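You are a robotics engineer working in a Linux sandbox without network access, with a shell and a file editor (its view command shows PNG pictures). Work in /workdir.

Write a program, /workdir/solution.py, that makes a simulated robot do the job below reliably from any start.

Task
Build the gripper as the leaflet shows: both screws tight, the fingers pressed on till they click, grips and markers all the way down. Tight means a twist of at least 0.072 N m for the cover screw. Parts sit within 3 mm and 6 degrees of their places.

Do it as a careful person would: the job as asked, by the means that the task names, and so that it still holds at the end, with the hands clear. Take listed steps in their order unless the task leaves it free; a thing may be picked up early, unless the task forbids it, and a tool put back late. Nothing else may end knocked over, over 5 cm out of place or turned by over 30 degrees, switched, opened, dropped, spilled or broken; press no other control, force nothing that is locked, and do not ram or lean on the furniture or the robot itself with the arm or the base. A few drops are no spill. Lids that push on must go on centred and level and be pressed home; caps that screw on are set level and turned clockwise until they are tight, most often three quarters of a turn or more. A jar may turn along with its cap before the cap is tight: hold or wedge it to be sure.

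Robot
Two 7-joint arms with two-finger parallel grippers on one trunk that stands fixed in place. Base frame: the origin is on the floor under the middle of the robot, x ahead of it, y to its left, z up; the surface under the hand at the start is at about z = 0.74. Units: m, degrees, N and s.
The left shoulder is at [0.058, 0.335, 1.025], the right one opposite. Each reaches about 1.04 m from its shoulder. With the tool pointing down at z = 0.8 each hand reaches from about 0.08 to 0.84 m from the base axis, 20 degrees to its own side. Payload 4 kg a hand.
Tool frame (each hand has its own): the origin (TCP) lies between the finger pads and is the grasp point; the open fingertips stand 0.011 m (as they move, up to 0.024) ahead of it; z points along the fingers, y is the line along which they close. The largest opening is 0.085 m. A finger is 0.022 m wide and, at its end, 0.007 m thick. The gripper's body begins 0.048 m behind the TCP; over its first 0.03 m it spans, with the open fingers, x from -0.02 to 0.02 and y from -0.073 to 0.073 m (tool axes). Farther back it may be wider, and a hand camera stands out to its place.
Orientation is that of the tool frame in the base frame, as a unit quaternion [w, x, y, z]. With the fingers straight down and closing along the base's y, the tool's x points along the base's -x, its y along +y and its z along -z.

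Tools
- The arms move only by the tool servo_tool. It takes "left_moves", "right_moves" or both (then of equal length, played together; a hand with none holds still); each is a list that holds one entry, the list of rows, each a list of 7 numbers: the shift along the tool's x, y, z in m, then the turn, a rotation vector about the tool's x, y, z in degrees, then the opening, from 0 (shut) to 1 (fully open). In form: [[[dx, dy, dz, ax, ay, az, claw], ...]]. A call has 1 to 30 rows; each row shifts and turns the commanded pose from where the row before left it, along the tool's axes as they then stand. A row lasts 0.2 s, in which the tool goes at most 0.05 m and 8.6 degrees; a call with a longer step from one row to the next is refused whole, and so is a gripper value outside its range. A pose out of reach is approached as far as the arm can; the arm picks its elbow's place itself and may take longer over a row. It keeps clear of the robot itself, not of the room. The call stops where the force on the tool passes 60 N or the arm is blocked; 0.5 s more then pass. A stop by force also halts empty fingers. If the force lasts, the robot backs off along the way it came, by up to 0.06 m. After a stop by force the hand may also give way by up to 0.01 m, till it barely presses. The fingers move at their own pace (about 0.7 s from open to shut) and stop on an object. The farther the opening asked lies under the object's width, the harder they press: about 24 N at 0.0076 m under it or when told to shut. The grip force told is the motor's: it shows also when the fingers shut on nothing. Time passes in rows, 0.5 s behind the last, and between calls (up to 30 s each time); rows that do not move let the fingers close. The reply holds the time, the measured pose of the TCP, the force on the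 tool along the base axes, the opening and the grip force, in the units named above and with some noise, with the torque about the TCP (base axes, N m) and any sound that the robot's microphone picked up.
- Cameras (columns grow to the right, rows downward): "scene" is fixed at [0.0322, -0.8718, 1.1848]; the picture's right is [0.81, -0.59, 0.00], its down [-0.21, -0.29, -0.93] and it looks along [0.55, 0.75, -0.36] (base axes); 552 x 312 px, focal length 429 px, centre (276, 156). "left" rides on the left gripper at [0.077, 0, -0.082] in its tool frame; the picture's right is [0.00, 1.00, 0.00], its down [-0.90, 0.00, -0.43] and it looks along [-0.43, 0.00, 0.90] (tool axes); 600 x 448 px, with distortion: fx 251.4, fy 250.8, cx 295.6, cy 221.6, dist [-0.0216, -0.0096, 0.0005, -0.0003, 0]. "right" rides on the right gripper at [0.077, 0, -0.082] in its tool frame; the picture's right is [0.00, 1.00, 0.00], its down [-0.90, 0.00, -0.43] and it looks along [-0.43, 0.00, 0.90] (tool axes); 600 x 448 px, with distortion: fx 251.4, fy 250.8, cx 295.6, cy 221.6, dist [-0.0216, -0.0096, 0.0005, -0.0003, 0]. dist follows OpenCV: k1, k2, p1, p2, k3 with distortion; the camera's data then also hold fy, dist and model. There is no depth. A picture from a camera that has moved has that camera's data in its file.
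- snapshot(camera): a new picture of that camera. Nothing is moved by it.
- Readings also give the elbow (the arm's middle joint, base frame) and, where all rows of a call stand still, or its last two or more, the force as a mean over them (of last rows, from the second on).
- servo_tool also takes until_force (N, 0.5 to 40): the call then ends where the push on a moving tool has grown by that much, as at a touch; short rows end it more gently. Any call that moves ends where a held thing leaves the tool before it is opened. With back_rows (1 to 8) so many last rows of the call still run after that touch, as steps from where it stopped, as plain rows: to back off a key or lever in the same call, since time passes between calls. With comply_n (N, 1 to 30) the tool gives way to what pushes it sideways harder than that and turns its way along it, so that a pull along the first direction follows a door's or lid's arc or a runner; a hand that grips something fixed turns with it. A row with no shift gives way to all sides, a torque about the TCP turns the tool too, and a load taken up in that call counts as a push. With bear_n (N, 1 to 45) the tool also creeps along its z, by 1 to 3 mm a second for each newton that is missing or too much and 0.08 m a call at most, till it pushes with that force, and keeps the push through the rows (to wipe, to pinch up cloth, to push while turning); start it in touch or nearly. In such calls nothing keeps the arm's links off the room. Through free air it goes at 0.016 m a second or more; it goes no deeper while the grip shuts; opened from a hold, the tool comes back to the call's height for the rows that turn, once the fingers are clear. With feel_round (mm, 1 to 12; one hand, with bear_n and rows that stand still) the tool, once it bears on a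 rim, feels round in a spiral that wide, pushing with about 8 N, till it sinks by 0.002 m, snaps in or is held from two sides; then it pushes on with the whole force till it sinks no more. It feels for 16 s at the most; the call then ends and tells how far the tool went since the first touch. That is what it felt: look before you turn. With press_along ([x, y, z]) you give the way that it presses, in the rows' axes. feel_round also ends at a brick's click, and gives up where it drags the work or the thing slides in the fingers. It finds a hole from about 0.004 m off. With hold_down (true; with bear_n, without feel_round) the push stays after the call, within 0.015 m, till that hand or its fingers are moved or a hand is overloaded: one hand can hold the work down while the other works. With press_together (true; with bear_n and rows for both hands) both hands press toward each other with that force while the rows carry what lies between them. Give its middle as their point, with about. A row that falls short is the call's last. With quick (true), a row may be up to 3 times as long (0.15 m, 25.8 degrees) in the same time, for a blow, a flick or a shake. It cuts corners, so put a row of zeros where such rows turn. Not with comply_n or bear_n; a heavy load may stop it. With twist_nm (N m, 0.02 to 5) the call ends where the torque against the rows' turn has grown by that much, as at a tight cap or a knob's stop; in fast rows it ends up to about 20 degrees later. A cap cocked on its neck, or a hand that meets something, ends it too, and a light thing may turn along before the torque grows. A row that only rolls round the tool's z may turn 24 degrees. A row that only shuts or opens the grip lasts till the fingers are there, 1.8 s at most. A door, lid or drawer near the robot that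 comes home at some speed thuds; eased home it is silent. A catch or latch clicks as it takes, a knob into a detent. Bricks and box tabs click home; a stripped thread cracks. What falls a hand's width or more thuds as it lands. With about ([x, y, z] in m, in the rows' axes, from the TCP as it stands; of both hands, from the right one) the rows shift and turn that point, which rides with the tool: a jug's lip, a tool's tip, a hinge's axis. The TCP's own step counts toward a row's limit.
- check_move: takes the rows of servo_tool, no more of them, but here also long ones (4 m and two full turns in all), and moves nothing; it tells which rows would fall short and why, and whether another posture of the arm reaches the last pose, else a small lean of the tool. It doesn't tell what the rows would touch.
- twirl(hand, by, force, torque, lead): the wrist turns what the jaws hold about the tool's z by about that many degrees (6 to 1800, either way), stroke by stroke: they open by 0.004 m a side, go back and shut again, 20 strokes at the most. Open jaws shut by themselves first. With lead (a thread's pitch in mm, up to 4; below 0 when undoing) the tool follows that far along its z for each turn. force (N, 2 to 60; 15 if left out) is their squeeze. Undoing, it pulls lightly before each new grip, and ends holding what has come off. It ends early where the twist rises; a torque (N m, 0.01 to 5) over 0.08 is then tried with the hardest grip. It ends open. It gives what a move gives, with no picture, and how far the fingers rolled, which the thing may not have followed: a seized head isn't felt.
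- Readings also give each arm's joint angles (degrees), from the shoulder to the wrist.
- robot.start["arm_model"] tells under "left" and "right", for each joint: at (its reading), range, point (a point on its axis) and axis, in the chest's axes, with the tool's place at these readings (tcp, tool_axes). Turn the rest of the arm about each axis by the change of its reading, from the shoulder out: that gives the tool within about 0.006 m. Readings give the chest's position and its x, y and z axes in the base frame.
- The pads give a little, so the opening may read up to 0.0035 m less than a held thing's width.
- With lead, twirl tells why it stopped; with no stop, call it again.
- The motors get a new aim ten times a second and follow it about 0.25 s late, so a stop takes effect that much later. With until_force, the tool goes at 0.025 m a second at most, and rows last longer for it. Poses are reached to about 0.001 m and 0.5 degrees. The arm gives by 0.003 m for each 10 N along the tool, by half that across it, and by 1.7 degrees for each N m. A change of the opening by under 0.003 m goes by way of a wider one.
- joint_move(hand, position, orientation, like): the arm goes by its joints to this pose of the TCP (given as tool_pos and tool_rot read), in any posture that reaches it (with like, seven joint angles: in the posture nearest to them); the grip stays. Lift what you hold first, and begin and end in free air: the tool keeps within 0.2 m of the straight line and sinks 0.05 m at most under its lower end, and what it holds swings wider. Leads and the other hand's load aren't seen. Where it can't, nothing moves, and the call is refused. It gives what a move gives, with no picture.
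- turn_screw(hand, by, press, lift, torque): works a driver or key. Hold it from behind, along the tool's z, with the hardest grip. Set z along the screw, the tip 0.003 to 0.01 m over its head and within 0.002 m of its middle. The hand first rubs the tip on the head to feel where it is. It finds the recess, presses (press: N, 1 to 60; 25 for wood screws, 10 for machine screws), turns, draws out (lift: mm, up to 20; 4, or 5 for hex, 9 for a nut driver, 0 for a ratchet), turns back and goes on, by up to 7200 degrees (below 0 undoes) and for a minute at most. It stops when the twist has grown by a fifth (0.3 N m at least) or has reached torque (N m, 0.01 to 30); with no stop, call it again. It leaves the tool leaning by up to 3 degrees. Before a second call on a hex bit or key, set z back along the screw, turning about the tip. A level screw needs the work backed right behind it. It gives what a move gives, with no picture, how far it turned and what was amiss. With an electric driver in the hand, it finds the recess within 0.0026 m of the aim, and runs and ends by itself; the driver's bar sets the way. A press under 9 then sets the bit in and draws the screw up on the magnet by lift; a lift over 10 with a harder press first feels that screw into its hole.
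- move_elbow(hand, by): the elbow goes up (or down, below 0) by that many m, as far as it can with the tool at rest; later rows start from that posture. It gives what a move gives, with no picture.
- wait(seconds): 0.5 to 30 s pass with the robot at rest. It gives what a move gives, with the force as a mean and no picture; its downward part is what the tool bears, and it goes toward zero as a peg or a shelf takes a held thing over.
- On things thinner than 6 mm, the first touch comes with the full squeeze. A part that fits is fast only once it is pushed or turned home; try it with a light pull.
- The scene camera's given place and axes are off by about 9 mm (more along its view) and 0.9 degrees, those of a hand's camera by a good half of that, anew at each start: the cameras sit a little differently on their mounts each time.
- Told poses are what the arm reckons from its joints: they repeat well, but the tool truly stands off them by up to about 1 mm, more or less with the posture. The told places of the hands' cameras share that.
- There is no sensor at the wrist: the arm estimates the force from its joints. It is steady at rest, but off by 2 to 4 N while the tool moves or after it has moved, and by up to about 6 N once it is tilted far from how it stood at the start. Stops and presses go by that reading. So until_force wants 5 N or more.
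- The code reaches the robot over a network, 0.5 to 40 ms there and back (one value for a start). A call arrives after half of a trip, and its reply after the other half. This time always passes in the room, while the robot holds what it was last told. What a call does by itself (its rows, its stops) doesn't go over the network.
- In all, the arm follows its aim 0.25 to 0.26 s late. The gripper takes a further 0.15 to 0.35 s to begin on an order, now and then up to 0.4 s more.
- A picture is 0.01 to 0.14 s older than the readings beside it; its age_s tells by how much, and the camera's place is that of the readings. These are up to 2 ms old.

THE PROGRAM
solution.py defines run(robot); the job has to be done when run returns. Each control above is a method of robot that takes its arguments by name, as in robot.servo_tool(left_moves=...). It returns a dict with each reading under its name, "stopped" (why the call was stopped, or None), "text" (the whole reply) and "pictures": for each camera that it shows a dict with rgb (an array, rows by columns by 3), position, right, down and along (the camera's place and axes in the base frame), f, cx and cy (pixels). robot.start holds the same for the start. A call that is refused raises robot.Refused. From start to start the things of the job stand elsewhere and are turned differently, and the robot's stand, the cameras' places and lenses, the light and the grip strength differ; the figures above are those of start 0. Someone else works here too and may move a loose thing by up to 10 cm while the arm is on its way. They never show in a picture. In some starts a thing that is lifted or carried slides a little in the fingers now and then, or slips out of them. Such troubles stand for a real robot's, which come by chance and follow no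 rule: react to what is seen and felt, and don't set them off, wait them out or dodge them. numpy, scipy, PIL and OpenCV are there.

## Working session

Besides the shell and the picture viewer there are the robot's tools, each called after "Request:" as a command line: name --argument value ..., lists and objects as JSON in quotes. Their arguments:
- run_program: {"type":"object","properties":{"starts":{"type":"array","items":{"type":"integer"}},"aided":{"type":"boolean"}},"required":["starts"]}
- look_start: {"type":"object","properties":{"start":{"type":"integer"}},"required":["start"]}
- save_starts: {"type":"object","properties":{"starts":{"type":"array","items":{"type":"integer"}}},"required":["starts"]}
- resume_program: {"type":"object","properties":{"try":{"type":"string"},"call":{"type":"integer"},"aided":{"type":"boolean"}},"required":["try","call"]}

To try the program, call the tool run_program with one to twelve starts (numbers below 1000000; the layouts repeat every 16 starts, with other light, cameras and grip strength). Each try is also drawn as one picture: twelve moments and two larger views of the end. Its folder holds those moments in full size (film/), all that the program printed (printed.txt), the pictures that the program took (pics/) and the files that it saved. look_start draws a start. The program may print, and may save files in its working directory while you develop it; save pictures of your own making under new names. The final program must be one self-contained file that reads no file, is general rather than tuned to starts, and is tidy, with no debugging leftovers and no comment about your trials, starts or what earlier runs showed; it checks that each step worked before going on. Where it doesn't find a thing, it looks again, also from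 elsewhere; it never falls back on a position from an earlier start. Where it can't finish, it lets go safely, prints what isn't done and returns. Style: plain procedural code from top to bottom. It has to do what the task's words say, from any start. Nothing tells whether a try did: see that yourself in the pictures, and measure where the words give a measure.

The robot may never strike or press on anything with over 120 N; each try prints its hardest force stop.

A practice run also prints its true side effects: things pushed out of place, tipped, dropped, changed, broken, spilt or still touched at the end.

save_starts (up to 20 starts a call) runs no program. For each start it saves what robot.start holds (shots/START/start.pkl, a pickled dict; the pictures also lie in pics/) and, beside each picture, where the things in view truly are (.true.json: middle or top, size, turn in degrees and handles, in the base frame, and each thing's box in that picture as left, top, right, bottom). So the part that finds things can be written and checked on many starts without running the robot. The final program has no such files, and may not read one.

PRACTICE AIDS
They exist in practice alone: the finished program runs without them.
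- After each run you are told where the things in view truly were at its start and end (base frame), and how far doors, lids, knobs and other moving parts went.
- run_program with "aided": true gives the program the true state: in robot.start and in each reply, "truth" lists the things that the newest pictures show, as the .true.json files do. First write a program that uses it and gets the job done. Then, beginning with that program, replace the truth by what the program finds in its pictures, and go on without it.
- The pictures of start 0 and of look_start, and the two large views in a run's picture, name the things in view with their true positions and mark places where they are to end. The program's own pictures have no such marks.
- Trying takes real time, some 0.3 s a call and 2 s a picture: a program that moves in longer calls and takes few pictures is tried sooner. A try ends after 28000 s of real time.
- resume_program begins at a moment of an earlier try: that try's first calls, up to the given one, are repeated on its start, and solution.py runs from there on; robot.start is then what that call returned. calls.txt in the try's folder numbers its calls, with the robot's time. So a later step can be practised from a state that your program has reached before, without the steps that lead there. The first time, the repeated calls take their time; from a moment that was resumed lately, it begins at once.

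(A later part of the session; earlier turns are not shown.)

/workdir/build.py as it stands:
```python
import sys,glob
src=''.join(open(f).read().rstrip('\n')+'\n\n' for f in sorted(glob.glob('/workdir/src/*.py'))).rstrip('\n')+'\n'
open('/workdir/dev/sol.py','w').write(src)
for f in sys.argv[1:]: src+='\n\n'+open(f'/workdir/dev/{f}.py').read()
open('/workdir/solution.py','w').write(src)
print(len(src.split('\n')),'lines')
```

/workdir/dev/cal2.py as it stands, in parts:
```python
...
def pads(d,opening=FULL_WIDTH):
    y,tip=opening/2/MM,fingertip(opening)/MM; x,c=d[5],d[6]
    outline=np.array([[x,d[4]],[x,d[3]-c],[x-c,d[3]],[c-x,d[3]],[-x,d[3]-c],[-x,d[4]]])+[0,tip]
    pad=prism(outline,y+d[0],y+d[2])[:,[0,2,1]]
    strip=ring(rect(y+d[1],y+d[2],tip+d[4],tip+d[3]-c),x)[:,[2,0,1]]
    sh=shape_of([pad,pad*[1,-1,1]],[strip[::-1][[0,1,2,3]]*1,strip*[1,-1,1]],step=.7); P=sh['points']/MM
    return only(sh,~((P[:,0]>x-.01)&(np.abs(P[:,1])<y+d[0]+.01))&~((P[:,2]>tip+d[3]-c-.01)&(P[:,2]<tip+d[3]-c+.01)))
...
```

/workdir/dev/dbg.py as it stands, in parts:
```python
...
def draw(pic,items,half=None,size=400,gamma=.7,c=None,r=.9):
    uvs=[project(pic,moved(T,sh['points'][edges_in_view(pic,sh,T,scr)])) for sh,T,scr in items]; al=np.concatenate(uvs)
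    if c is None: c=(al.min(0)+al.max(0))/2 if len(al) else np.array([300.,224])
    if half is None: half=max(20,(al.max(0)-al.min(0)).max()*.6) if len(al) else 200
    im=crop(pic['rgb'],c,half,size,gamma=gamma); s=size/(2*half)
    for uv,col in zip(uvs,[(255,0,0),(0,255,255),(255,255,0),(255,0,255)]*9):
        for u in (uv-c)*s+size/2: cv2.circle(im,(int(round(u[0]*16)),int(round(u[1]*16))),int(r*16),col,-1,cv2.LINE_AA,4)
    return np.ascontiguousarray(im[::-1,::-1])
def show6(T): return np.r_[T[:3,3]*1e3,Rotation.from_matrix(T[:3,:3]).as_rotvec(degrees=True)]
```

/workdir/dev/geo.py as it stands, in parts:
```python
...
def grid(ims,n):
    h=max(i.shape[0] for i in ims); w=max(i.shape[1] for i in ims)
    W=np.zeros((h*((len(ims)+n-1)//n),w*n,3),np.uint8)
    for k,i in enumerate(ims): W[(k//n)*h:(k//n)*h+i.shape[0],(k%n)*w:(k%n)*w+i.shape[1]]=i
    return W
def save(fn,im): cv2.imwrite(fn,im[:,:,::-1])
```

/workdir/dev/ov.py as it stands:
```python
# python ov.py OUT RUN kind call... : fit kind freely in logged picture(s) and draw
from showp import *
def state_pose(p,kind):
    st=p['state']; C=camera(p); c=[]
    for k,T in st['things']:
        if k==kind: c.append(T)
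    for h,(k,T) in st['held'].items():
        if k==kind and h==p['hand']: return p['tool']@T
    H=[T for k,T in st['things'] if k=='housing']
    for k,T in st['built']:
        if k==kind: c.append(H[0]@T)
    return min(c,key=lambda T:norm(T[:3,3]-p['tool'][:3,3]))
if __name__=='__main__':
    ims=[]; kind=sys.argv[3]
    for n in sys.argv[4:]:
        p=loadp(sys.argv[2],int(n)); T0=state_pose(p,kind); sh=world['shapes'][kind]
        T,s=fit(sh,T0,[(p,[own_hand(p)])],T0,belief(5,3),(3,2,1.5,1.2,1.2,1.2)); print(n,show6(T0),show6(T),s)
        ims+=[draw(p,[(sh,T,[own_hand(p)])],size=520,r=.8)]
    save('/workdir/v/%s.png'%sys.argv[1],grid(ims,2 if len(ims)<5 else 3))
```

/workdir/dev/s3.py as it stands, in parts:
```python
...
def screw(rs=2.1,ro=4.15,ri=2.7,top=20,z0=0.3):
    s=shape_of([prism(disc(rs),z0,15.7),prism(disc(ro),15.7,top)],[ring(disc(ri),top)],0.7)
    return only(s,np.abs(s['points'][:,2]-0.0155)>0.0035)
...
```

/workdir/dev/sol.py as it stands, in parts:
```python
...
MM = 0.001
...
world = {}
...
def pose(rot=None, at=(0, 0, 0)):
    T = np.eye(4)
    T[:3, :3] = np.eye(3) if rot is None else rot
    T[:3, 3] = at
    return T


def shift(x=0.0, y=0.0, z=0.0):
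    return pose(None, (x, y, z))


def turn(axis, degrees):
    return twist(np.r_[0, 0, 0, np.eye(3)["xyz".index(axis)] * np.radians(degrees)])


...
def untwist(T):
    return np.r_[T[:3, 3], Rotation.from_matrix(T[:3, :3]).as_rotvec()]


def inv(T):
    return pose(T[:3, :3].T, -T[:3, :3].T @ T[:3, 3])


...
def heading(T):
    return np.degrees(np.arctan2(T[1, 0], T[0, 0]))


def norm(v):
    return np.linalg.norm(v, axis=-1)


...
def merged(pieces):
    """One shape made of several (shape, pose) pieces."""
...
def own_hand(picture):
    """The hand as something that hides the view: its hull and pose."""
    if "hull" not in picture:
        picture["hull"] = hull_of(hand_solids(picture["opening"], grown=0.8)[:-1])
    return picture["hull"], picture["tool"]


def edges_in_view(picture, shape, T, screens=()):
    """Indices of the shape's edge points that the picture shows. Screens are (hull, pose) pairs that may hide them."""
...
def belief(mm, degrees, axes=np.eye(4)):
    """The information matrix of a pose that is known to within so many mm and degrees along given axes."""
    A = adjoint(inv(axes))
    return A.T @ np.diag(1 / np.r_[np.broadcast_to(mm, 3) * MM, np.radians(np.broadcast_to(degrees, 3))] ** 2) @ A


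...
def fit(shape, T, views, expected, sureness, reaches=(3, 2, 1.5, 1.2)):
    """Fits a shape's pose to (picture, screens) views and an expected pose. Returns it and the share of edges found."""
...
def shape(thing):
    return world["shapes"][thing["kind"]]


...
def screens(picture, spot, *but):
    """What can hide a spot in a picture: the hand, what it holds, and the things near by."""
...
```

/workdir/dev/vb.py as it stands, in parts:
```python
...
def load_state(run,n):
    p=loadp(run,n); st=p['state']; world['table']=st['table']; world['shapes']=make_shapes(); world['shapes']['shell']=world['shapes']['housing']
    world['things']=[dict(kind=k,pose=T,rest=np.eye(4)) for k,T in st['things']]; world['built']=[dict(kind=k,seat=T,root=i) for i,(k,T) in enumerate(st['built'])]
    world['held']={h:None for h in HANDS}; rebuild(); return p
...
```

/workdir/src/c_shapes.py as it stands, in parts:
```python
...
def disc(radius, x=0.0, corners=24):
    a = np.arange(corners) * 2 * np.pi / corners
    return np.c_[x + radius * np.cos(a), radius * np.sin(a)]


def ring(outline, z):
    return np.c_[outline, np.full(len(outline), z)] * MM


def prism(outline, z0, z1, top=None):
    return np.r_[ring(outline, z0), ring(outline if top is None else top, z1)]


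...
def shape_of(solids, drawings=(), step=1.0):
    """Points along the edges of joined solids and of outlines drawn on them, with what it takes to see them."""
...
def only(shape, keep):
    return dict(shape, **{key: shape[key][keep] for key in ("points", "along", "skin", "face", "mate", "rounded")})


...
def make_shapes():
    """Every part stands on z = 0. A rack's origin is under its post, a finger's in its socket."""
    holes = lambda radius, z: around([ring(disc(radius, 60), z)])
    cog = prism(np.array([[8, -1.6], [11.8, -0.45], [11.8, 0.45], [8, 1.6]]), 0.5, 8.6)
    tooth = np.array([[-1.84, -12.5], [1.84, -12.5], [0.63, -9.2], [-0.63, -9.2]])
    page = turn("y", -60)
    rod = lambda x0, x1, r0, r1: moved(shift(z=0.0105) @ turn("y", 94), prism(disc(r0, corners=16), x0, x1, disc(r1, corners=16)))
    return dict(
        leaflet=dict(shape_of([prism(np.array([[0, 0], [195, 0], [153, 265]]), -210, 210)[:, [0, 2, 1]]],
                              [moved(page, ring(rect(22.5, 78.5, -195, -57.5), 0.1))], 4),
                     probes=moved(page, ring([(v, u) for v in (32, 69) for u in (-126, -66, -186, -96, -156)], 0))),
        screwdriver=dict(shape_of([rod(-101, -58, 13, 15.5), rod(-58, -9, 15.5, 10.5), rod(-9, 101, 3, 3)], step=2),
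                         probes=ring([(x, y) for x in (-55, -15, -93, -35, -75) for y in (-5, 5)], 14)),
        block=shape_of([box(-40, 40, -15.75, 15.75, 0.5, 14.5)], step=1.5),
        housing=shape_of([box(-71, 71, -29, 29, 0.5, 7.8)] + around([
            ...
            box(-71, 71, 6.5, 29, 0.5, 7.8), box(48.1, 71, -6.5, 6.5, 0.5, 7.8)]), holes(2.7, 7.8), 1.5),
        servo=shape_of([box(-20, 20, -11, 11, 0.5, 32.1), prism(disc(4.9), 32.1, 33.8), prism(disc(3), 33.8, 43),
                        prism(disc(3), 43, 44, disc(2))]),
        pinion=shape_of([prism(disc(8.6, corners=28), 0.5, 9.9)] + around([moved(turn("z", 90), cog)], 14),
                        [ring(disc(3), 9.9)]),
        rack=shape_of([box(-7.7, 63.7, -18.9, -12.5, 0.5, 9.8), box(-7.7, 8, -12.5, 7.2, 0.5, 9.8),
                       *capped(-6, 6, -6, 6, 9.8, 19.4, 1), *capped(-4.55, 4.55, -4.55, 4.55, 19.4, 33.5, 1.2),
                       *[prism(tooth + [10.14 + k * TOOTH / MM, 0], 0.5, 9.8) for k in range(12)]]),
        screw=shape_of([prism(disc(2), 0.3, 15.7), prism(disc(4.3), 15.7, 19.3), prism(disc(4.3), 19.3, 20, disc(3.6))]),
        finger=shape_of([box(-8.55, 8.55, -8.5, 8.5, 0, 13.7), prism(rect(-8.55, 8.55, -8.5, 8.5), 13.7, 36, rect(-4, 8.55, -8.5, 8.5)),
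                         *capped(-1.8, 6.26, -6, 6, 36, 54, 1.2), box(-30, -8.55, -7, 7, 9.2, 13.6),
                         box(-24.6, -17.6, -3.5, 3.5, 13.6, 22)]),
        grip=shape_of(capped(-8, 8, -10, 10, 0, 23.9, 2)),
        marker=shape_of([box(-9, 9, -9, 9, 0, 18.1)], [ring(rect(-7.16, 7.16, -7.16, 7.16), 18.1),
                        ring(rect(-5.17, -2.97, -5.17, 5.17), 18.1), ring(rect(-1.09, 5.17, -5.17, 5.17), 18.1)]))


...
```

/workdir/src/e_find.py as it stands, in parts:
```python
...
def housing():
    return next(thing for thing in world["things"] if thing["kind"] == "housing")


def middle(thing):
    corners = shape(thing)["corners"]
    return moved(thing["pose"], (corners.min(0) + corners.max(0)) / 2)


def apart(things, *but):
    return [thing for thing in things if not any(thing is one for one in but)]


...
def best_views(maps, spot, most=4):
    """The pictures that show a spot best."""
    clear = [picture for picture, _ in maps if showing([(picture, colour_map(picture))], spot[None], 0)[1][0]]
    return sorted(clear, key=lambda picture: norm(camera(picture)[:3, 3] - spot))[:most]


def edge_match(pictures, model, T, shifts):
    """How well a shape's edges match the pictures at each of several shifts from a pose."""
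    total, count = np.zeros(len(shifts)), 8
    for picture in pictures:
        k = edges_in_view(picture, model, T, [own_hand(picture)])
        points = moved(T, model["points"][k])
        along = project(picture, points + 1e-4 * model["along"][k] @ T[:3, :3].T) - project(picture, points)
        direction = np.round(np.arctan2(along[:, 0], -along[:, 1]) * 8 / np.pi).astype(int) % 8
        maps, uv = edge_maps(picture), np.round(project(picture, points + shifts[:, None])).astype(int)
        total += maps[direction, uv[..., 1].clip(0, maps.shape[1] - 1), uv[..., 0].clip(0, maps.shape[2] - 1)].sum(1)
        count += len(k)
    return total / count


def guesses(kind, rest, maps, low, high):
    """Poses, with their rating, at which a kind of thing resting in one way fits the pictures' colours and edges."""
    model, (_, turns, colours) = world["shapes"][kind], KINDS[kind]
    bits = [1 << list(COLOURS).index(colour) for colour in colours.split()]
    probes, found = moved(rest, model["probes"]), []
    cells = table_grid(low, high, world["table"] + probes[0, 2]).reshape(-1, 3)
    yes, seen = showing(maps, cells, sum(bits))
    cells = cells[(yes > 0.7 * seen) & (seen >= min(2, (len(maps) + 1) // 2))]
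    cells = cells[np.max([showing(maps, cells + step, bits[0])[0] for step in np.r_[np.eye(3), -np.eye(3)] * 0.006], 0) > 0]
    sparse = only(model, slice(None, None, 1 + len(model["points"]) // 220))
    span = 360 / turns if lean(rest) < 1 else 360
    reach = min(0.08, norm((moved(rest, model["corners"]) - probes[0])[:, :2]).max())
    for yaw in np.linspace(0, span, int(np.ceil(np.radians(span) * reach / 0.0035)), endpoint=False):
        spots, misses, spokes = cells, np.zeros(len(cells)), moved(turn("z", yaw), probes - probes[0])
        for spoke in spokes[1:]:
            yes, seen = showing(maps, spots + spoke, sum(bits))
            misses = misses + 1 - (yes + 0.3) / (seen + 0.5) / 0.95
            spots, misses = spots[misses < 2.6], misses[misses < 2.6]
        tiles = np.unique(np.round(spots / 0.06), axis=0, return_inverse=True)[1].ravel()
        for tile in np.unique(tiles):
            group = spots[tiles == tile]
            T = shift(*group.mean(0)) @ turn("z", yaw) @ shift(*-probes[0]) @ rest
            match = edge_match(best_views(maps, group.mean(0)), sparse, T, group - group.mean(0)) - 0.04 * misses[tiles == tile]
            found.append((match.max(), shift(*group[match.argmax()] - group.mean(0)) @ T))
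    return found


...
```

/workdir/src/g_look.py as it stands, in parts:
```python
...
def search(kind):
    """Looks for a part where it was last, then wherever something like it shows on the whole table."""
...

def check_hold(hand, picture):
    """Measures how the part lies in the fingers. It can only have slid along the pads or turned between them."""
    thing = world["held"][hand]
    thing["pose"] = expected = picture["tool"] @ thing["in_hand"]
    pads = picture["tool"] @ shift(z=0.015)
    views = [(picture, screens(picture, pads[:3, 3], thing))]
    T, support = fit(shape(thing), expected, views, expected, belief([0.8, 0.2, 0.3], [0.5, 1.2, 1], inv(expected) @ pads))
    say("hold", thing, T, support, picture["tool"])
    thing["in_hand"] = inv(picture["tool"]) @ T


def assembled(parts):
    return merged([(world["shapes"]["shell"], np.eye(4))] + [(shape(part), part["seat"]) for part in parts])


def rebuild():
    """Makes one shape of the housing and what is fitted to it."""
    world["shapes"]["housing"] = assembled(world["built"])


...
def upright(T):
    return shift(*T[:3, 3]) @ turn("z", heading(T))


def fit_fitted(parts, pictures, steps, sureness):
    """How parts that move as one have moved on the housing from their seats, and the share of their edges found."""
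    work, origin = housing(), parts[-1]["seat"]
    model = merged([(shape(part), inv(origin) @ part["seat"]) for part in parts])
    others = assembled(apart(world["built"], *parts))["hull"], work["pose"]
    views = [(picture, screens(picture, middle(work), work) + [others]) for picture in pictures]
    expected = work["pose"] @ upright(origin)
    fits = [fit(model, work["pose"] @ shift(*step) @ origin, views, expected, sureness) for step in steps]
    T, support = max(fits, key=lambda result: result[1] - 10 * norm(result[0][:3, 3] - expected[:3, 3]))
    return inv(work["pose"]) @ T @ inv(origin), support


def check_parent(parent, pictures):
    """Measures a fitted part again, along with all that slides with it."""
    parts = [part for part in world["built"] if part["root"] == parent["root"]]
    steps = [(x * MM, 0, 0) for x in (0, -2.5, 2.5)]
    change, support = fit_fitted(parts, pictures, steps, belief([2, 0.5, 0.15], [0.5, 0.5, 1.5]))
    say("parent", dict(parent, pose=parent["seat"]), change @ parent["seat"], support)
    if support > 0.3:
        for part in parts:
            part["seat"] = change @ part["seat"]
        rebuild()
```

View /workdir/v/s4.png

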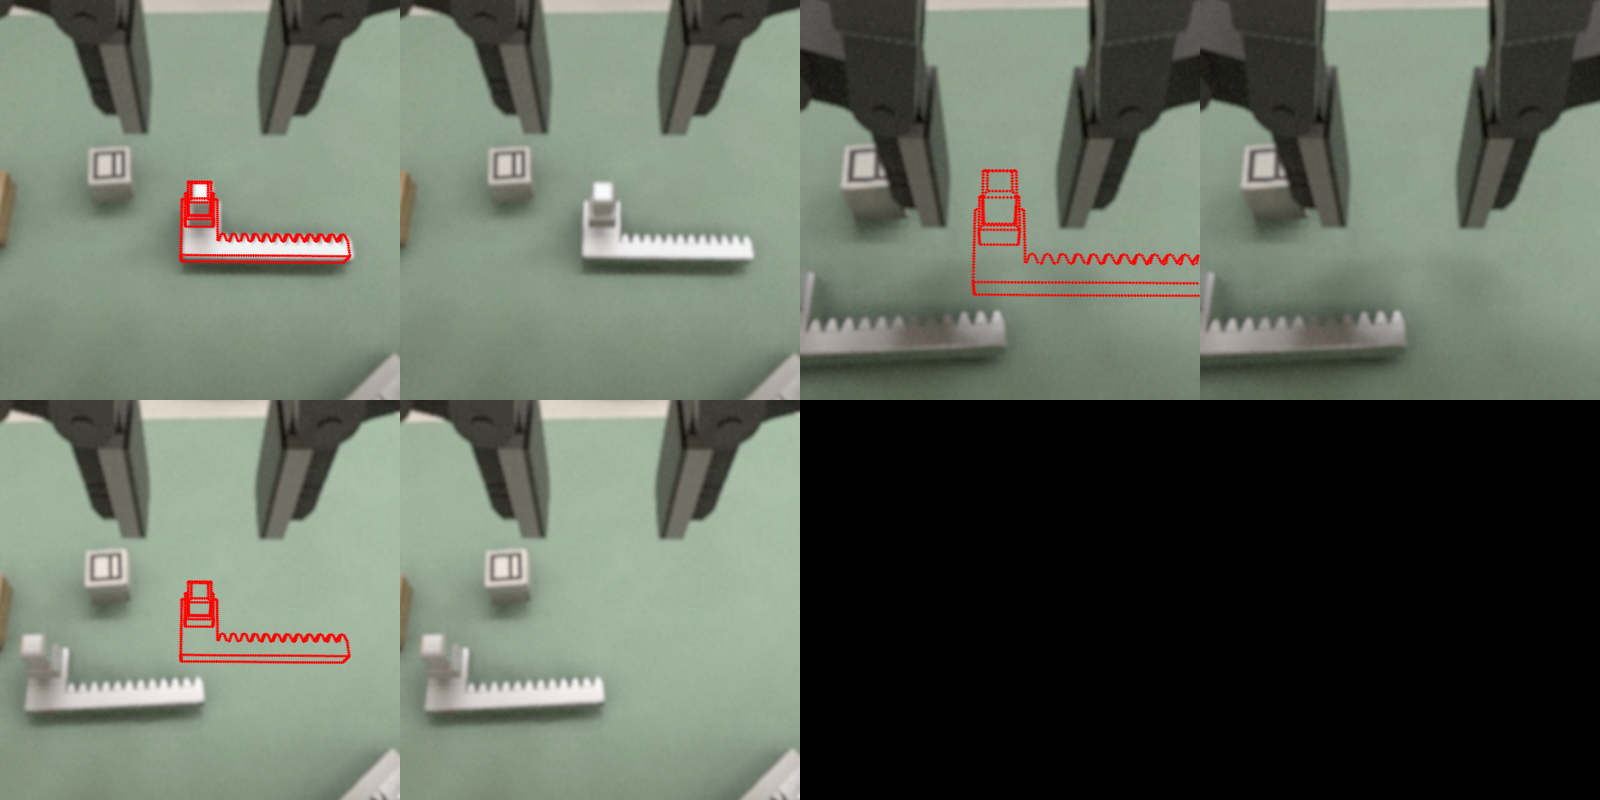

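```bash
cd /workdir; cp -r src /workdir/dev/src_041; python - <<'E'
import re
def sub(f,a,b):
    s=open('src/'+f).read(); assert s.count(a)==1,(f,a,s.count(a)); open('src/'+f,'w').write(s.replace(a,b))
sub('c_shapes.py','''        screw=shape_of([prism(disc(2), 0.3, 15.7), prism(disc(4.3), 15.7, 19.3), prism(disc(4.3), 19.3, 20, disc(3.6))]),
''','''        screw=only(screw, (np.abs(screw["points"][:, 2] - 0.0173) > 0.002) | (np.abs(screw["along"][:, 2]) > 0.9)),
''')
sub('c_shapes.py','''    page = turn("y", -60)
''','''    screw = shape_of([prism(disc(2.1), 0.3, 15.7), prism(disc(4.4), 15.7, 19), prism(disc(4.4), 19, 20, disc(4))], [ring(disc(2.8), 20)], 0.7)
    page = turn("y", -60)
''')
E
python build.py h_base; cd dev; cat > s5.py <<'E'
from vb import *
import re
def hold(p,sig,ang,slides=(0,2.5,5),pitches=(0,-4,4)):
    kind,G=p['state']['held'][p['hand']]; thing=dict(kind=kind); p['load']=None
    expected=p['tool']@G; pads=p['tool']@shift(z=0.018); views=[(p,screens(p,pads[:3,3]))]
    S=belief(sig,ang,inv(expected)@pads)
    fits=[fit(shape(thing),pads@shift(z=s*MM)@turn('y',a)@inv(pads)@expected,views,expected,S) for s in slides for a in pitches]
    T,sup=max(fits,key=lambda r:r[1]-15*norm(r[0][:3,3]-expected[:3,3]))
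    d=untwist(inv(pads)@T@inv(expected)@pads); return T,'%5.2f %5.2f %5.2f p%5.1f s%.2f'%(*d[:3]*1e3,np.degrees(d[4]),sup),shape(thing),views
ims=[]
for run in ('041_start3','041_start0'):
  L=open('/workdir/runs/%s/log.txt'%run).read()
  for n,kind in re.findall(r'(\d+) hold (\w+)',L):
    if kind=='screw': continue
    p=load_state(run,int(n)); r=[hold(p,sig,[.3,1.5,.4]) for sig in ([.45,.2,2.5],[2,.2,2.5])]
    print(run[-1],n,kind.ljust(8),' | '.join(x[1] for x in r))
    if run[-1]=='3' and int(n) in (409,412,545,548,588,591): ims+=[draw(p,[(x[2],x[0],x[3][0][1])],size=400,r=.7) for x in r]
save('/workdir/v/s5.png',grid(ims,4))
E
time python s5.py
```

```text
1746 lines
3 42 housing  -0.26  0.03  0.27 p  0.1 s0.72 | -0.32  0.04  0.31 p  0.1 s0.72
3 61 servo    -0.11  0.02  0.37 p  0.1 s0.86 | -0.12  0.02  0.38 p  0.1 s0.86
3 64 servo     0.03  0.03 -0.09 p -0.2 s0.82 |  0.04  0.03 -0.11 p -0.2 s0.83
3 93 pinion   -0.02  0.04  0.19 p  0.2 s0.74 | -0.22  0.02  0.38 p  0.6 s0.74
3 96 pinion   -0.00  0.01 -0.08 p -1.1 s0.76 |  0.08  0.02 -0.18 p -1.1 s0.76
3 121 rack      0.10  0.13  0.04 p  0.7 s0.82 |  0.14  0.13  0.01 p  0.6 s0.82
3 124 rack      0.24  0.08 -0.42 p -0.2 s0.74 |  0.37  0.09 -0.54 p -0.3 s0.74
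3 150 rack      0.13  0.03 -0.04 p -0.7 s0.64 |  0.29  0.03 -0.21 p -0.7 s0.65
3 153 rack      0.22  0.02  0.04 p  0.3 s0.64 |  0.29  0.02 -0.00 p -0.1 s0.65
3 176 cover    -0.48 -0.03 -0.63 p -0.4 s0.63 | -0.56 -0.03 -0.61 p -0.4 s0.64
3 179 cover    -0.51  0.06 -0.05 p  0.2 s0.69 | -0.57  0.06 -0.05 p  0.2 s0.70
3 409 finger   -0.01 -0.00  3.12 p  1.7 s0.77 | -0.09  0.00  3.21 p  1.8 s0.78
3 412 finger   -0.50  0.10  2.38 p -1.0 s0.75 | -0.90  0.09  2.83 p -0.7 s0.75
3 421 finger   -0.73  0.02  2.11 p -1.5 s0.75 | -1.43  0.06  2.94 p -1.0 s0.78
3 424 finger   -0.67  0.08  2.53 p -0.8 s0.75 | -1.27  0.08  3.24 p -0.4 s0.77
3 436 finger   -0.84  0.01  1.80 p -1.4 s0.75 | -1.66  0.04  2.76 p -0.8 s0.80
3 439 finger   -0.59  0.08  1.49 p  0.1 s0.73 | -1.21  0.10  2.84 p  1.6 s0.70
3 452 finger   -0.69  0.06  1.22 p  0.2 s0.72 | -1.41  0.09  2.09 p  0.7 s0.79
3 471 finger   -0.06 -0.01 -0.11 p -0.1 s0.71 | -0.10 -0.01 -0.06 p -0.1 s0.71
3 474 finger    0.02  0.03 -0.00 p  0.1 s0.74 |  0.04  0.02 -0.03 p  0.1 s0.74
3 502 finger   -0.34  0.06  0.56 p  0.2 s0.67 | -0.61  0.07  0.84 p  0.3 s0.65
3 505 finger   -0.01 -0.02  0.10 p  0.3 s0.65 |  0.00 -0.02  0.08 p  0.2 s0.65
3 512 finger   -0.16  0.03  0.28 p  0.0 s0.72 | -0.25  0.03  0.38 p  0.1 s0.72
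3 515 finger   -0.09 -0.02  0.25 p  0.2 s0.74 | -0.18 -0.01  0.36 p  0.3 s0.73
3 545 grip     -0.60 -0.03 -0.82 p  1.6 s0.70 | -1.51  0.03  0.14 p  1.8 s0.73
3 548 grip      0.11 -0.02 -0.70 p  3.5 s0.71 |  0.31 -0.03 -0.93 p  3.4 s0.73
3 555 grip     -0.06 -0.07 -0.02 p  0.7 s0.74 | -0.13 -0.08  0.06 p  0.7 s0.74
3 558 grip      0.22 -0.01 -0.30 p  1.5 s0.65 |  0.55 -0.02 -0.64 p  1.0 s0.66
3 588 grip     -0.96  0.01 -0.61 p -2.7 s0.72 | -2.51  0.07  0.92 p -0.9 s0.78
3 591 grip     -0.02 -0.00 -0.23 p  1.5 s0.79 | -0.04 -0.00 -0.20 p  1.5 s0.79
3 597 grip     -0.42  0.02  0.57 p  0.2 s0.81 | -0.87  0.02  1.03 p  0.2 s0.81
3 600 grip      0.05  0.00 -0.05 p  1.2 s0.72 |  0.26  0.00 -0.27 p  0.6 s0.72
3 636 marker    0.19  0.04 -1.00 p  0.5 s0.85 |  0.15  0.02 -0.89 p  0.7 s0.85
3 639 marker    0.58  0.03 -0.87 p  0.3 s0.94 |  0.96  0.04 -1.25 p  0.3 s0.94
3 715 marker    0.33  0.06  0.27 p  0.7 s0.86 |  0.51  0.07  0.09 p  0.7 s0.87
3 718 marker    0.01  0.01  0.03 p  0.1 s0.91 |  0.01  0.01  0.02 p  0.2 s0.92
0 39 housing  -0.07  0.01  0.08 p -1.7 s0.77 | -0.08  0.01  0.08 p -1.7 s0.77
0 59 servo    -0.18  0.02  0.45 p -0.3 s0.85 | -0.23  0.02  0.48 p -0.3 s0.85
0 62 servo     0.20  0.01 -0.27 p -0.3 s0.87 |  0.26  0.01 -0.31 p -0.3 s0.88
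0 89 pinion    0.11  0.01 -0.38 p  0.6 s0.80 |  0.44  0.02 -0.76 p  0.0 s0.80
0 92 pinion    0.13 -0.01 -0.26 p -0.2 s0.83 |  0.34 -0.01 -0.52 p -0.1 s0.83
0 120 rack     -0.25 -0.04  0.25 p -0.5 s0.71 | -0.57 -0.02  0.64 p -0.3 s0.71
0 123 rack     -0.12  0.05  0.46 p  0.3 s0.78 | -0.23  0.06  0.58 p  0.4 s0.78
0 153 rack      0.30  0.01  0.15 p  0.1 s0.82 |  0.69 -0.01 -0.25 p  0.2 s0.84
0 169 rack      0.08  0.01  0.25 p -0.1 s0.71 |  0.21  0.01  0.13 p -0.2 s0.71
0 172 rack      0.11 -0.02  0.05 p  0.5 s0.72 |  0.17 -0.02 -0.00 p  0.4 s0.72
0 201 cover     0.20  0.02 -0.23 p -0.1 s0.94 |  0.23  0.01 -0.26 p -0.1 s0.94
0 204 cover     0.09 -0.00 -0.19 p -0.0 s0.92 |  0.10 -0.00 -0.20 p -0.0 s0.92
0 597 finger   -0.23  0.02 -0.25 p  0.3 s0.87 | -0.29  0.02 -0.18 p  0.3 s0.88
0 600 finger    0.11 -0.02 -0.09 p  0.3 s0.81 |  0.14 -0.01 -0.12 p  0.2 s0.81
0 630 finger    0.57  0.02 -0.22 p -0.1 s0.85 |  0.75  0.02 -0.48 p -0.4 s0.85
0 633 finger    0.23 -0.00 -0.35 p -0.2 s0.81 |  0.33  0.00 -0.47 p -0.3 s0.82
0 662 grip     -0.23  0.09  0.62 p -0.2 s0.90 | -0.35  0.09  0.75 p -0.3 s0.90
0 665 grip     -0.29  0.06  0.55 p  0.4 s0.91 | -0.54  0.06  0.84 p  0.5 s0.91
0 676 grip     -0.26  0.01  0.35 p -0.2 s0.90 | -0.48  0.01  0.61 p -0.1 s0.90
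0 679 grip     -0.16 -0.01  0.33 p  0.3 s0.89 | -0.27 -0.01  0.45 p  0.3 s0.89
0 707 grip     -0.24  0.02  0.13 p -0.2 s0.82 | -0.55  0.00  0.49 p -0.1 s0.82
0 710 grip      0.26  0.02 -0.04 p  1.2 s0.80 |  0.87  0.04 -0.63 p  1.7 s0.75
0 748 marker    0.27 -0.05  0.78 p -1.8 s0.68 | -1.96 -0.05  1.63 p  2.3 s0.71
0 751 marker    0.15 -0.01 -0.53 p  1.5 s0.95 |  0.28 -0.01 -0.67 p  1.5 s0.94
0 778 marker    0.68 -0.01 -0.36 p -0.6 s0.89 |  1.49  0.00 -1.22 p -0.6 s0.90
0 781 marker    0.34  0.00 -0.39 p  0.4 s0.97 |  0.54  0.00 -0.61 p  0.4 s0.97
real	0m57.730s
user	1m39.228s
sys	0m0.558s
```

View /workdir/v/s5.png

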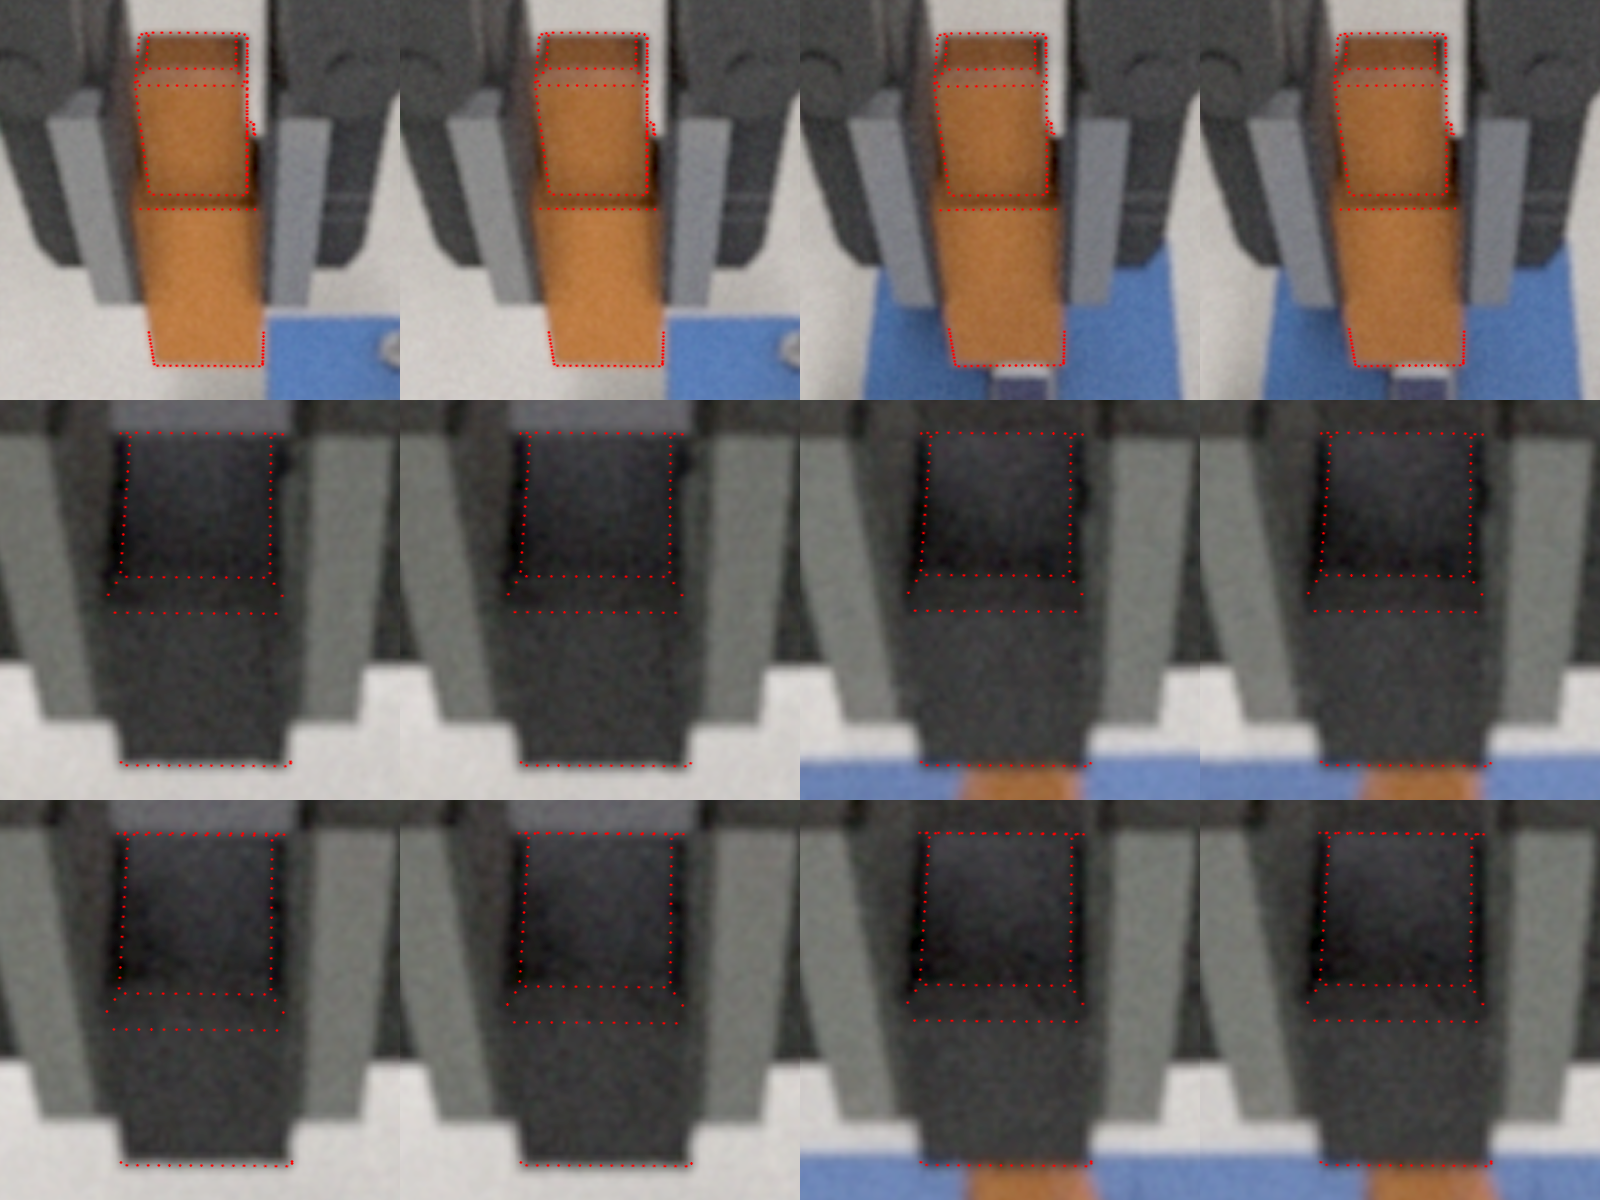

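```bash
cd /workdir; cat > dev/ed.py <<'E'
import re
def sub(f,a,b,n=1):
    p='/workdir/src/'+f; s=open(p).read(); assert s.count(a)==n,(f,a,s.count(a)); open(p,'w').write(s.replace(a,b))
def func(f,name,new):
    """replace a whole top-level def (with its trailing blank lines); new='' deletes"""
    p='/workdir/src/'+f; s=open(p).read()
    m=re.search(r'^def %s\(.*?(?=^\S|\Z)'%name,s,re.S|re.M) 
    i=s.index('def %s('%name); assert i==0 or s[i-1]=='\n'
    j=s.index('\n',i)+1
    m=re.search(r'^\S',s[j:],re.M); k=j+m.start() if m else len(s)
    body=new.strip('\n')
    open(p,'w').write(s[:i]+(body+('\n\n\n' if m else '\n') if body else '')+s[k:])
E
cd dev; python - <<'E'
from ed import *
func('g_look.py','check_hold','''
def check_hold(hand, picture, doubt=(0.3, 0.2, 2.5)):
    """Measures how the part lies in the fingers. It may have slid down the pads, and a screw swings between them."""
    thing = world["held"][hand]
    thing["pose"] = expected = picture["tool"] @ thing["in_hand"]
    pads, swings = picture["tool"] @ shift(z=0.02), thing["kind"] == "screw"
    views = [(picture, screens(picture, pads[:3, 3], thing))]
    sureness = belief(doubt, 4 if swings else (0.3, 0.8, 0.4), inv(expected) @ pads)
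    starts = [shift(z=-slid * doubt[2] * MM) @ pads @ turn("y", a) @ inv(pads) @ expected
              for slid in range(4) for a in ((0, -7, 7) if swings else (0,))]
    T, support = best_fit([fit(shape(thing), T, views, expected, sureness) for T in starts], expected)
    say("hold", thing, T, support, picture["tool"])
    thing["in_hand"] = inv(picture["tool"]) @ T
''')
sub('g_look.py','def check_hold(','''def best_fit(fits, expected):
    """Of several (pose, support) results the best; those far from the expected pose have to be better to count."""
    return max(fits, key=lambda result: result[1] - 12 * norm(result[0][:3, 3] - expected[:3, 3]))


def check_hold(''')
func('g_look.py','fit_fitted','''
def in_line(T):
    """A pose on the housing's long axis and square to it, as near as can be to the given one."""
    return shift(T[0, 3], 0, T[2, 3]) @ turn("z", 180 * round(heading(T) / 180))


def fit_fitted(parts, pictures, expected, steps, sureness):
    """The pose on the housing of the first of several parts that move as one, and the share of their edges found."""
    work = housing()
    model = merged([(shape(part), inv(parts[0]["seat"]) @ part["seat"]) for part in parts])
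    others = assembled(apart(world["built"], *parts))["hull"], work["pose"]
    views = [(picture, screens(picture, middle(work), work) + [others]) for picture in pictures]
    expected, steps = work["pose"] @ expected, np.array(steps) @ work["pose"][:3, :3].T
    match = edge_match(views, model, expected, steps)
    peaks = [k for k in np.argsort(-match) if len(steps) < 4 or match[k] == match[max(0, k - 1):k + 2].max()][:3]
    T, support = best_fit([fit(model, shift(*steps[k]) @ expected, views, expected, sureness) for k in peaks], expected)
    return inv(work["pose"]) @ T, support
''')
func('g_look.py','check_parent','''
def check_train(root, pictures):
    """Measures a part in the housing again, along with all that rides on it. A rack may have slid."""
    parts = [part for part in world["built"] if part["root"] == root]
    was, slides = parts[0]["seat"], parts[0]["kind"] == "rack"
    steps = [(x * MM, 0, 0) for x in (np.arange(-12, 12.1, 0.75) if slides else [0])]
    T, support = fit_fitted(parts, pictures, in_line(was), steps, belief([5 if slides else 0.5, 0.3, 0.15], [0.3, 0.3, 0.5]))
    say("parent", dict(parts[0], pose=was), T, support)
    if support > 0.25:
        for part in parts:
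            part["seat"] = upright(T) @ inv(was) @ part["seat"]
        rebuild()
''')
sub('e_find.py','def edge_match(pictures, model, T, shifts):\n    """How well a shape\'s edges match the pictures at each of several shifts from a pose."""','def edge_match(views, model, T, shifts):\n    """How well a shape\'s edges match (picture, screens) views at each of several shifts from a pose."""')
sub('e_find.py','''    for picture in pictures:
        k = edges_in_view(picture, model, T, [own_hand(picture)])''','''    for picture, hiding in views:
        k = edges_in_view(picture, model, T, hiding)''')
sub('e_find.py','''            match = edge_match(best_views(maps, group.mean(0)), sparse, T, group - group.mean(0)) - 0.04 * misses[tiles == tile]''','''            views = [(picture, [own_hand(picture)]) for picture in best_views(maps, group.mean(0))]
            match = edge_match(views, sparse, T, group - group.mean(0)) - 0.04 * misses[tiles == tile]''')
E
cd ..; python build.py h_base; cd dev; cat > s6.py <<'E'
from vb import *
import re,sol
LOG=[]
def say(tag,*a): LOG.append(a)
sol.say=say
for run in ('041_start2','041_start3','041_start0'):
  L=open('/workdir/runs/%s/log.txt'%run).read()
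  c=re.findall(r'(\d+) parent (rack|finger) .*at (\S+)',L)
  W={int(n):np.array(v.split(),float) for n,v in re.findall(r'(\d+) work housing.*at (.*)',L)}
  prev=None
  for i,(n,kind,x) in enumerate(c):
    n=int(n); p=load_state(run,n); p['load']=None
    if p['hand'] in p['state']['held']:
        k,G=p['state']['held'][p['hand']]; p['load']=dict(kind=k,in_hand=G)
    w=W[n]; housing()['pose']=pose(Rotation.from_rotvec(w[3:],degrees=True).as_matrix(),w[:3]*MM)
    side=np.sign(float(x))
    for b in world['built']:
        if b['kind'] in('rack','finger','grip','marker'): b['root']=100+np.sign(b['seat'][0,3])
    parts=[b for b in world['built'] if b['root']==100+side]
    r=parts[0]; r['seat']=shift(side*0.036,0,0.0423)@turn('z',0 if side<0 else 180)
    for b in parts[1:]:
        b['seat']=r['seat']@shift(z=0.0194)@dict(finger=np.eye(4),grip=shift(0.00223,0,0.036),marker=shift(-0.0211,0,0.0136))[b['kind']]
    rebuild(); pics=[p] if i%2==0 else [prev,p]; prev=p
    check_train(100+side,pics); T,s=LOG[-1][1:3]
    H=[t for t in p['truth'] if 'housing' in t['name']][0]; ax=housing()['pose'][:3,0]
    tr=sorted(round((np.array(t['centre'])-H['centre'])@ax*1e3,1) for t in p['truth'] if 'rack' in t['name'])
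    print(run[-1],n,kind,'old',x,'new',np.round(show6(T),2),'%.2f'%s,'true',tr[0]-28 if side<0 else tr[-1]+28)
E
time python s6.py
```

```text
1762 lines
2 533 rack old -32.85 new [-32.57   0.2   42.28  -0.13   0.12  -0.24] 0.47 true -32.0
2 536 rack old -32.74 new [-32.73   0.06  42.29  -0.03   0.22  -0.35] 0.47 true -32.0
2 567 rack old 36.81 new [ 32.65  -0.16  42.3   -0.1   -0.18 179.92] 0.58 true 34.0
2 570 rack old 36.86 new [ 32.64   0.2   42.3   -0.41  -0.59 179.91] 0.60 true 34.0
2 580 rack old 37.01 new [ 32.4   -0.17  42.3   -0.16  -0.21 179.99] 0.59 true 34.0
2 583 rack old 36.96 new [ 32.58   0.03  42.33  -0.16  -0.48 179.96] 0.58 true 34.0
2 620 rack old 34.35 new [ 26.06   0.    42.3    0.02   0.07 179.91] 0.54 true 26.0
2 623 rack old 34.64 new [  25.86    0.     42.33   -0.24   -0.09 -179.92] 0.63 true 26.0
2 629 rack old 36.73 new [  26.25   -0.01   42.29    0.05   -0.04 -179.96] 0.62 true 27.0
2 632 rack old 36.71 new [ 26.28  -0.01  42.24  -0.18  -0.12 179.99] 0.62 true 27.0
2 673 rack old 34.41 new [ 25.08  -0.02  42.31   0.07   0.08 179.99] 0.56 true 28.0
2 676 rack old 34.16 new [  25.44    0.02   42.28    0.1    -0.19 -179.88] 0.64 true 28.1
2 682 rack old 31.92 new [ 23.02   0.    42.28  -0.07   0.04 179.98] 0.57 true 28.0
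2 685 rack old 31.96 new [  23.21    0.     42.24    0.25    0.06 -179.98] 0.59 true 28.0
2 724 rack old 34.28 new [ 24.01   0.06  42.27  -0.1    0.1  179.96] 0.52 true 29.1
2 727 rack old 31.57 new [  23.86   -0.1    42.23    0.17   -0.39 -179.76] 0.55 true 29.0
2 738 rack old 31.34 new [  23.87   -0.05   42.28    0.07   -0.02 -179.94] 0.49 true 29.0
2 741 rack old 31.51 new [  23.88   -0.24   42.21    0.23   -0.45 -179.76] 0.59 true 29.0
2 753 rack old 33.47 new [ 22.96  -0.17  42.3   -0.01  -0.07 179.97] 0.55 true 33.0
2 756 rack old 33.10 new [ 30.11  -0.02  42.3    0.01   0.28 179.9 ] 0.42 true 33.1
3 409 rack old -35.46 new [-35.2   -0.11  42.29   0.09   0.07   0.07] 0.49 true -34.9
3 412 rack old -35.20 new [-34.75   0.04  42.3    0.07  -0.23   0.12] 0.48 true -34.9
3 421 rack old -37.37 new [-37.37  -0.26  42.28   0.16   0.06  -0.08] 0.54 true -37.0
3 424 rack old -37.49 new [-37.46  -0.02  42.29   0.1    0.13  -0.01] 0.54 true -37.0
3 436 rack old -37.70 new [-37.75  -0.28  42.28   0.2    0.04  -0.05] 0.40 true -37.0
3 439 rack old -37.86 new [-37.72  -0.4   42.29   0.26   0.11  -0.18] 0.52 true -37.0
3 471 rack old -37.76 new [-37.82  -0.19  42.29   0.18   0.05  -0.12] 0.44 true -37.0
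3 474 rack old -37.88 new [-37.74  -0.1   42.29  -0.02   0.16  -0.07] 0.49 true -37.0
3 502 rack old 35.90 new [  35.86   -0.21   42.31    0.04    0.11 -179.97] 0.55 true 35.9
3 505 rack old 35.79 new [  27.39   -0.13   42.25    0.13   -0.19 -179.88] 0.50 true 35.9
3 512 rack old 33.43 new [  33.16   -0.25   42.3     0.1     0.29 -179.98] 0.54 true 35.0
3 515 rack old 33.62 new [  32.76   -0.11   42.34   -0.14   -0.07 -179.99] 0.50 true 35.0
3 545 finger old -35.07 new [-35.17   0.12  42.33  -0.01   0.14  -0.64] 0.62 true -35.0
3 548 finger old -35.17 new [-35.27   0.05  42.31   0.03   0.17  -0.93] 0.64 true -35.0
3 555 finger old -35.21 new [-35.29   0.1   42.29   0.11   0.03  -0.65] 0.63 true -35.0
3 558 finger old -35.22 new [-35.24   0.08  42.28   0.07  -0.05  -0.96] 0.65 true -35.0
3 588 finger old 35.19 new [ 35.08   0.03  42.33  -0.04   0.1  179.7 ] 0.69 true 36.0
3 591 finger old 35.19 new [ 34.9    0.12  42.36  -0.02   0.15 179.83] 0.67 true 36.1
3 597 finger old 34.94 new [ 34.69   0.08  42.32  -0.04   0.13 179.92] 0.64 true 35.0
3 600 finger old 34.70 new [ 34.56   0.11  42.33  -0.02   0.15 179.84] 0.66 true 35.0
3 636 finger old -33.96 new [-33.99   0.04  42.29  -0.07  -0.14  -0.57] 0.68 true -34.0
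3 639 finger old -33.91 new [-33.97   0.08  42.28  -0.03  -0.01  -0.73] 0.71 true -34.1
3 715 finger old 34.12 new [  33.79    0.21   42.33    0.     -0.11 -179.9 ] 0.72 true 34.0
3 718 finger old 33.62 new [  33.78    0.18   42.24    0.14   -0.12 -179.77] 0.73 true 34.0
0 597 rack old -33.90 new [-34.05   0.05  42.29  -0.05  -0.06  -0.04] 0.64 true -33.9
0 600 rack old -34.13 new [-41.07   0.09  42.29  -0.14  -0.02  -0.06] 0.48 true -33.9
0 630 rack old 34.04 new [ 34.2    0.21  42.31  -0.04   0.09 179.93] 0.63 true 33.9
0 633 rack old 34.40 new [ 34.3    0.23  42.31  -0.02   0.14 179.93] 0.62 true 33.8
0 662 finger old -34.81 new [-34.7    0.14  42.31  -0.03  -0.05  -0.43] 0.77 true -33.9
0 665 finger old -34.91 new [-34.73   0.2   42.32  -0.04  -0.11  -0.48] 0.73 true -33.9
0 676 finger old -35.22 new [-35.13   0.17  42.32  -0.06   0.01  -0.45] 0.77 true -34.9
0 679 finger old -35.25 new [-35.16   0.19  42.33  -0.1    0.01  -0.47] 0.78 true -34.9
0 707 finger old 33.56 new [ 33.8    0.2   42.28  -0.12   0.24 179.9 ] 0.78 true 33.9
0 710 finger old 33.59 new [ 33.87   0.34  42.29  -0.22   0.31 179.78] 0.80 true 33.9
0 748 finger old -36.10 new [-35.94   0.04  42.28  -0.08  -0.12  -0.32] 0.78 true -35.9
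0 751 finger old -36.66 new [-36.03   0.11  42.22  -0.1   -0.04  -0.37] 0.81 true -35.9
0 778 finger old 33.56 new [ 33.64  -0.03  42.3   -0.17   0.06 179.81] 0.73 true 33.9
0 781 finger old 33.64 new [ 33.73   0.07  42.31  -0.48   0.11 179.71] 0.75 true 33.9
real	0m58.716s
user	1m50.435s
sys	0m0.800s
```

```bash
cd /workdir/dev; python - <<'E'
from ed import *
sub('g_look.py','''    was, slides = parts[0]["seat"], parts[0]["kind"] == "rack"
    steps = [(x * MM, 0, 0) for x in (np.arange(-12, 12.1, 0.75) if slides else [0])]''','''    was, slides = parts[0]["seat"], parts[0]["kind"] == "rack"
    steps = [(x * MM, 0, 0) for x in (np.arange(-12, 12.1, 0.75) if slides and len(pictures) == 1 else [0])]''')
E
cd ..; python build.py h_base; cd dev; sed -i 's/^    print(run\[-1\],n,kind/    if run[-1]+str(n) in ("2567","3512","3502","2533","2682","0597"): m=merged([(shape(b),b["seat"]) for b in parts]); scr=screens(p,middle(housing()),housing())+[(assembled(apart(world["built"],*parts))["hull"],housing()["pose"])]; cc=project(p,moved(housing()["pose"]@parts[0]["seat"],[0,0,.025])); ims+=[draw(p,[(m,housing()["pose"],scr)],half=32,c=cc,r=.7),draw(p,[(m,shift(9,9,9),scr)],half=32,c=cc)]\n    print(run[-1],n,kind/; s/^LOG=\[\]/LOG=[]; ims=[]/; s/    n=int(n); p=load_state/    if run[-1]+n not in ("2567","3512","3502","2533","2682","0597"): continue\n    n=int(n); p=load_state/' s6.py; echo "save('/workdir/v/s6.png',grid(ims,4))" >> s6.py; python s6.py
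```

```text
1762 lines
2 533 rack old -32.85 new [-32.57   0.2   42.28  -0.13   0.12  -0.24] 0.47 true -32.0
2 567 rack old 36.81 new [ 32.65  -0.16  42.3   -0.1   -0.18 179.92] 0.58 true 34.0
2 682 rack old 31.92 new [ 23.02   0.    42.28  -0.07   0.04 179.98] 0.57 true 28.0
3 502 rack old 35.90 new [  35.86   -0.21   42.31    0.04    0.11 -179.97] 0.55 true 35.9
3 512 rack old 33.43 new [  33.16   -0.25   42.3     0.1     0.29 -179.98] 0.54 true 35.0
0 597 rack old -33.90 new [-34.05   0.05  42.29  -0.05  -0.06  -0.04] 0.64 true -33.9
```

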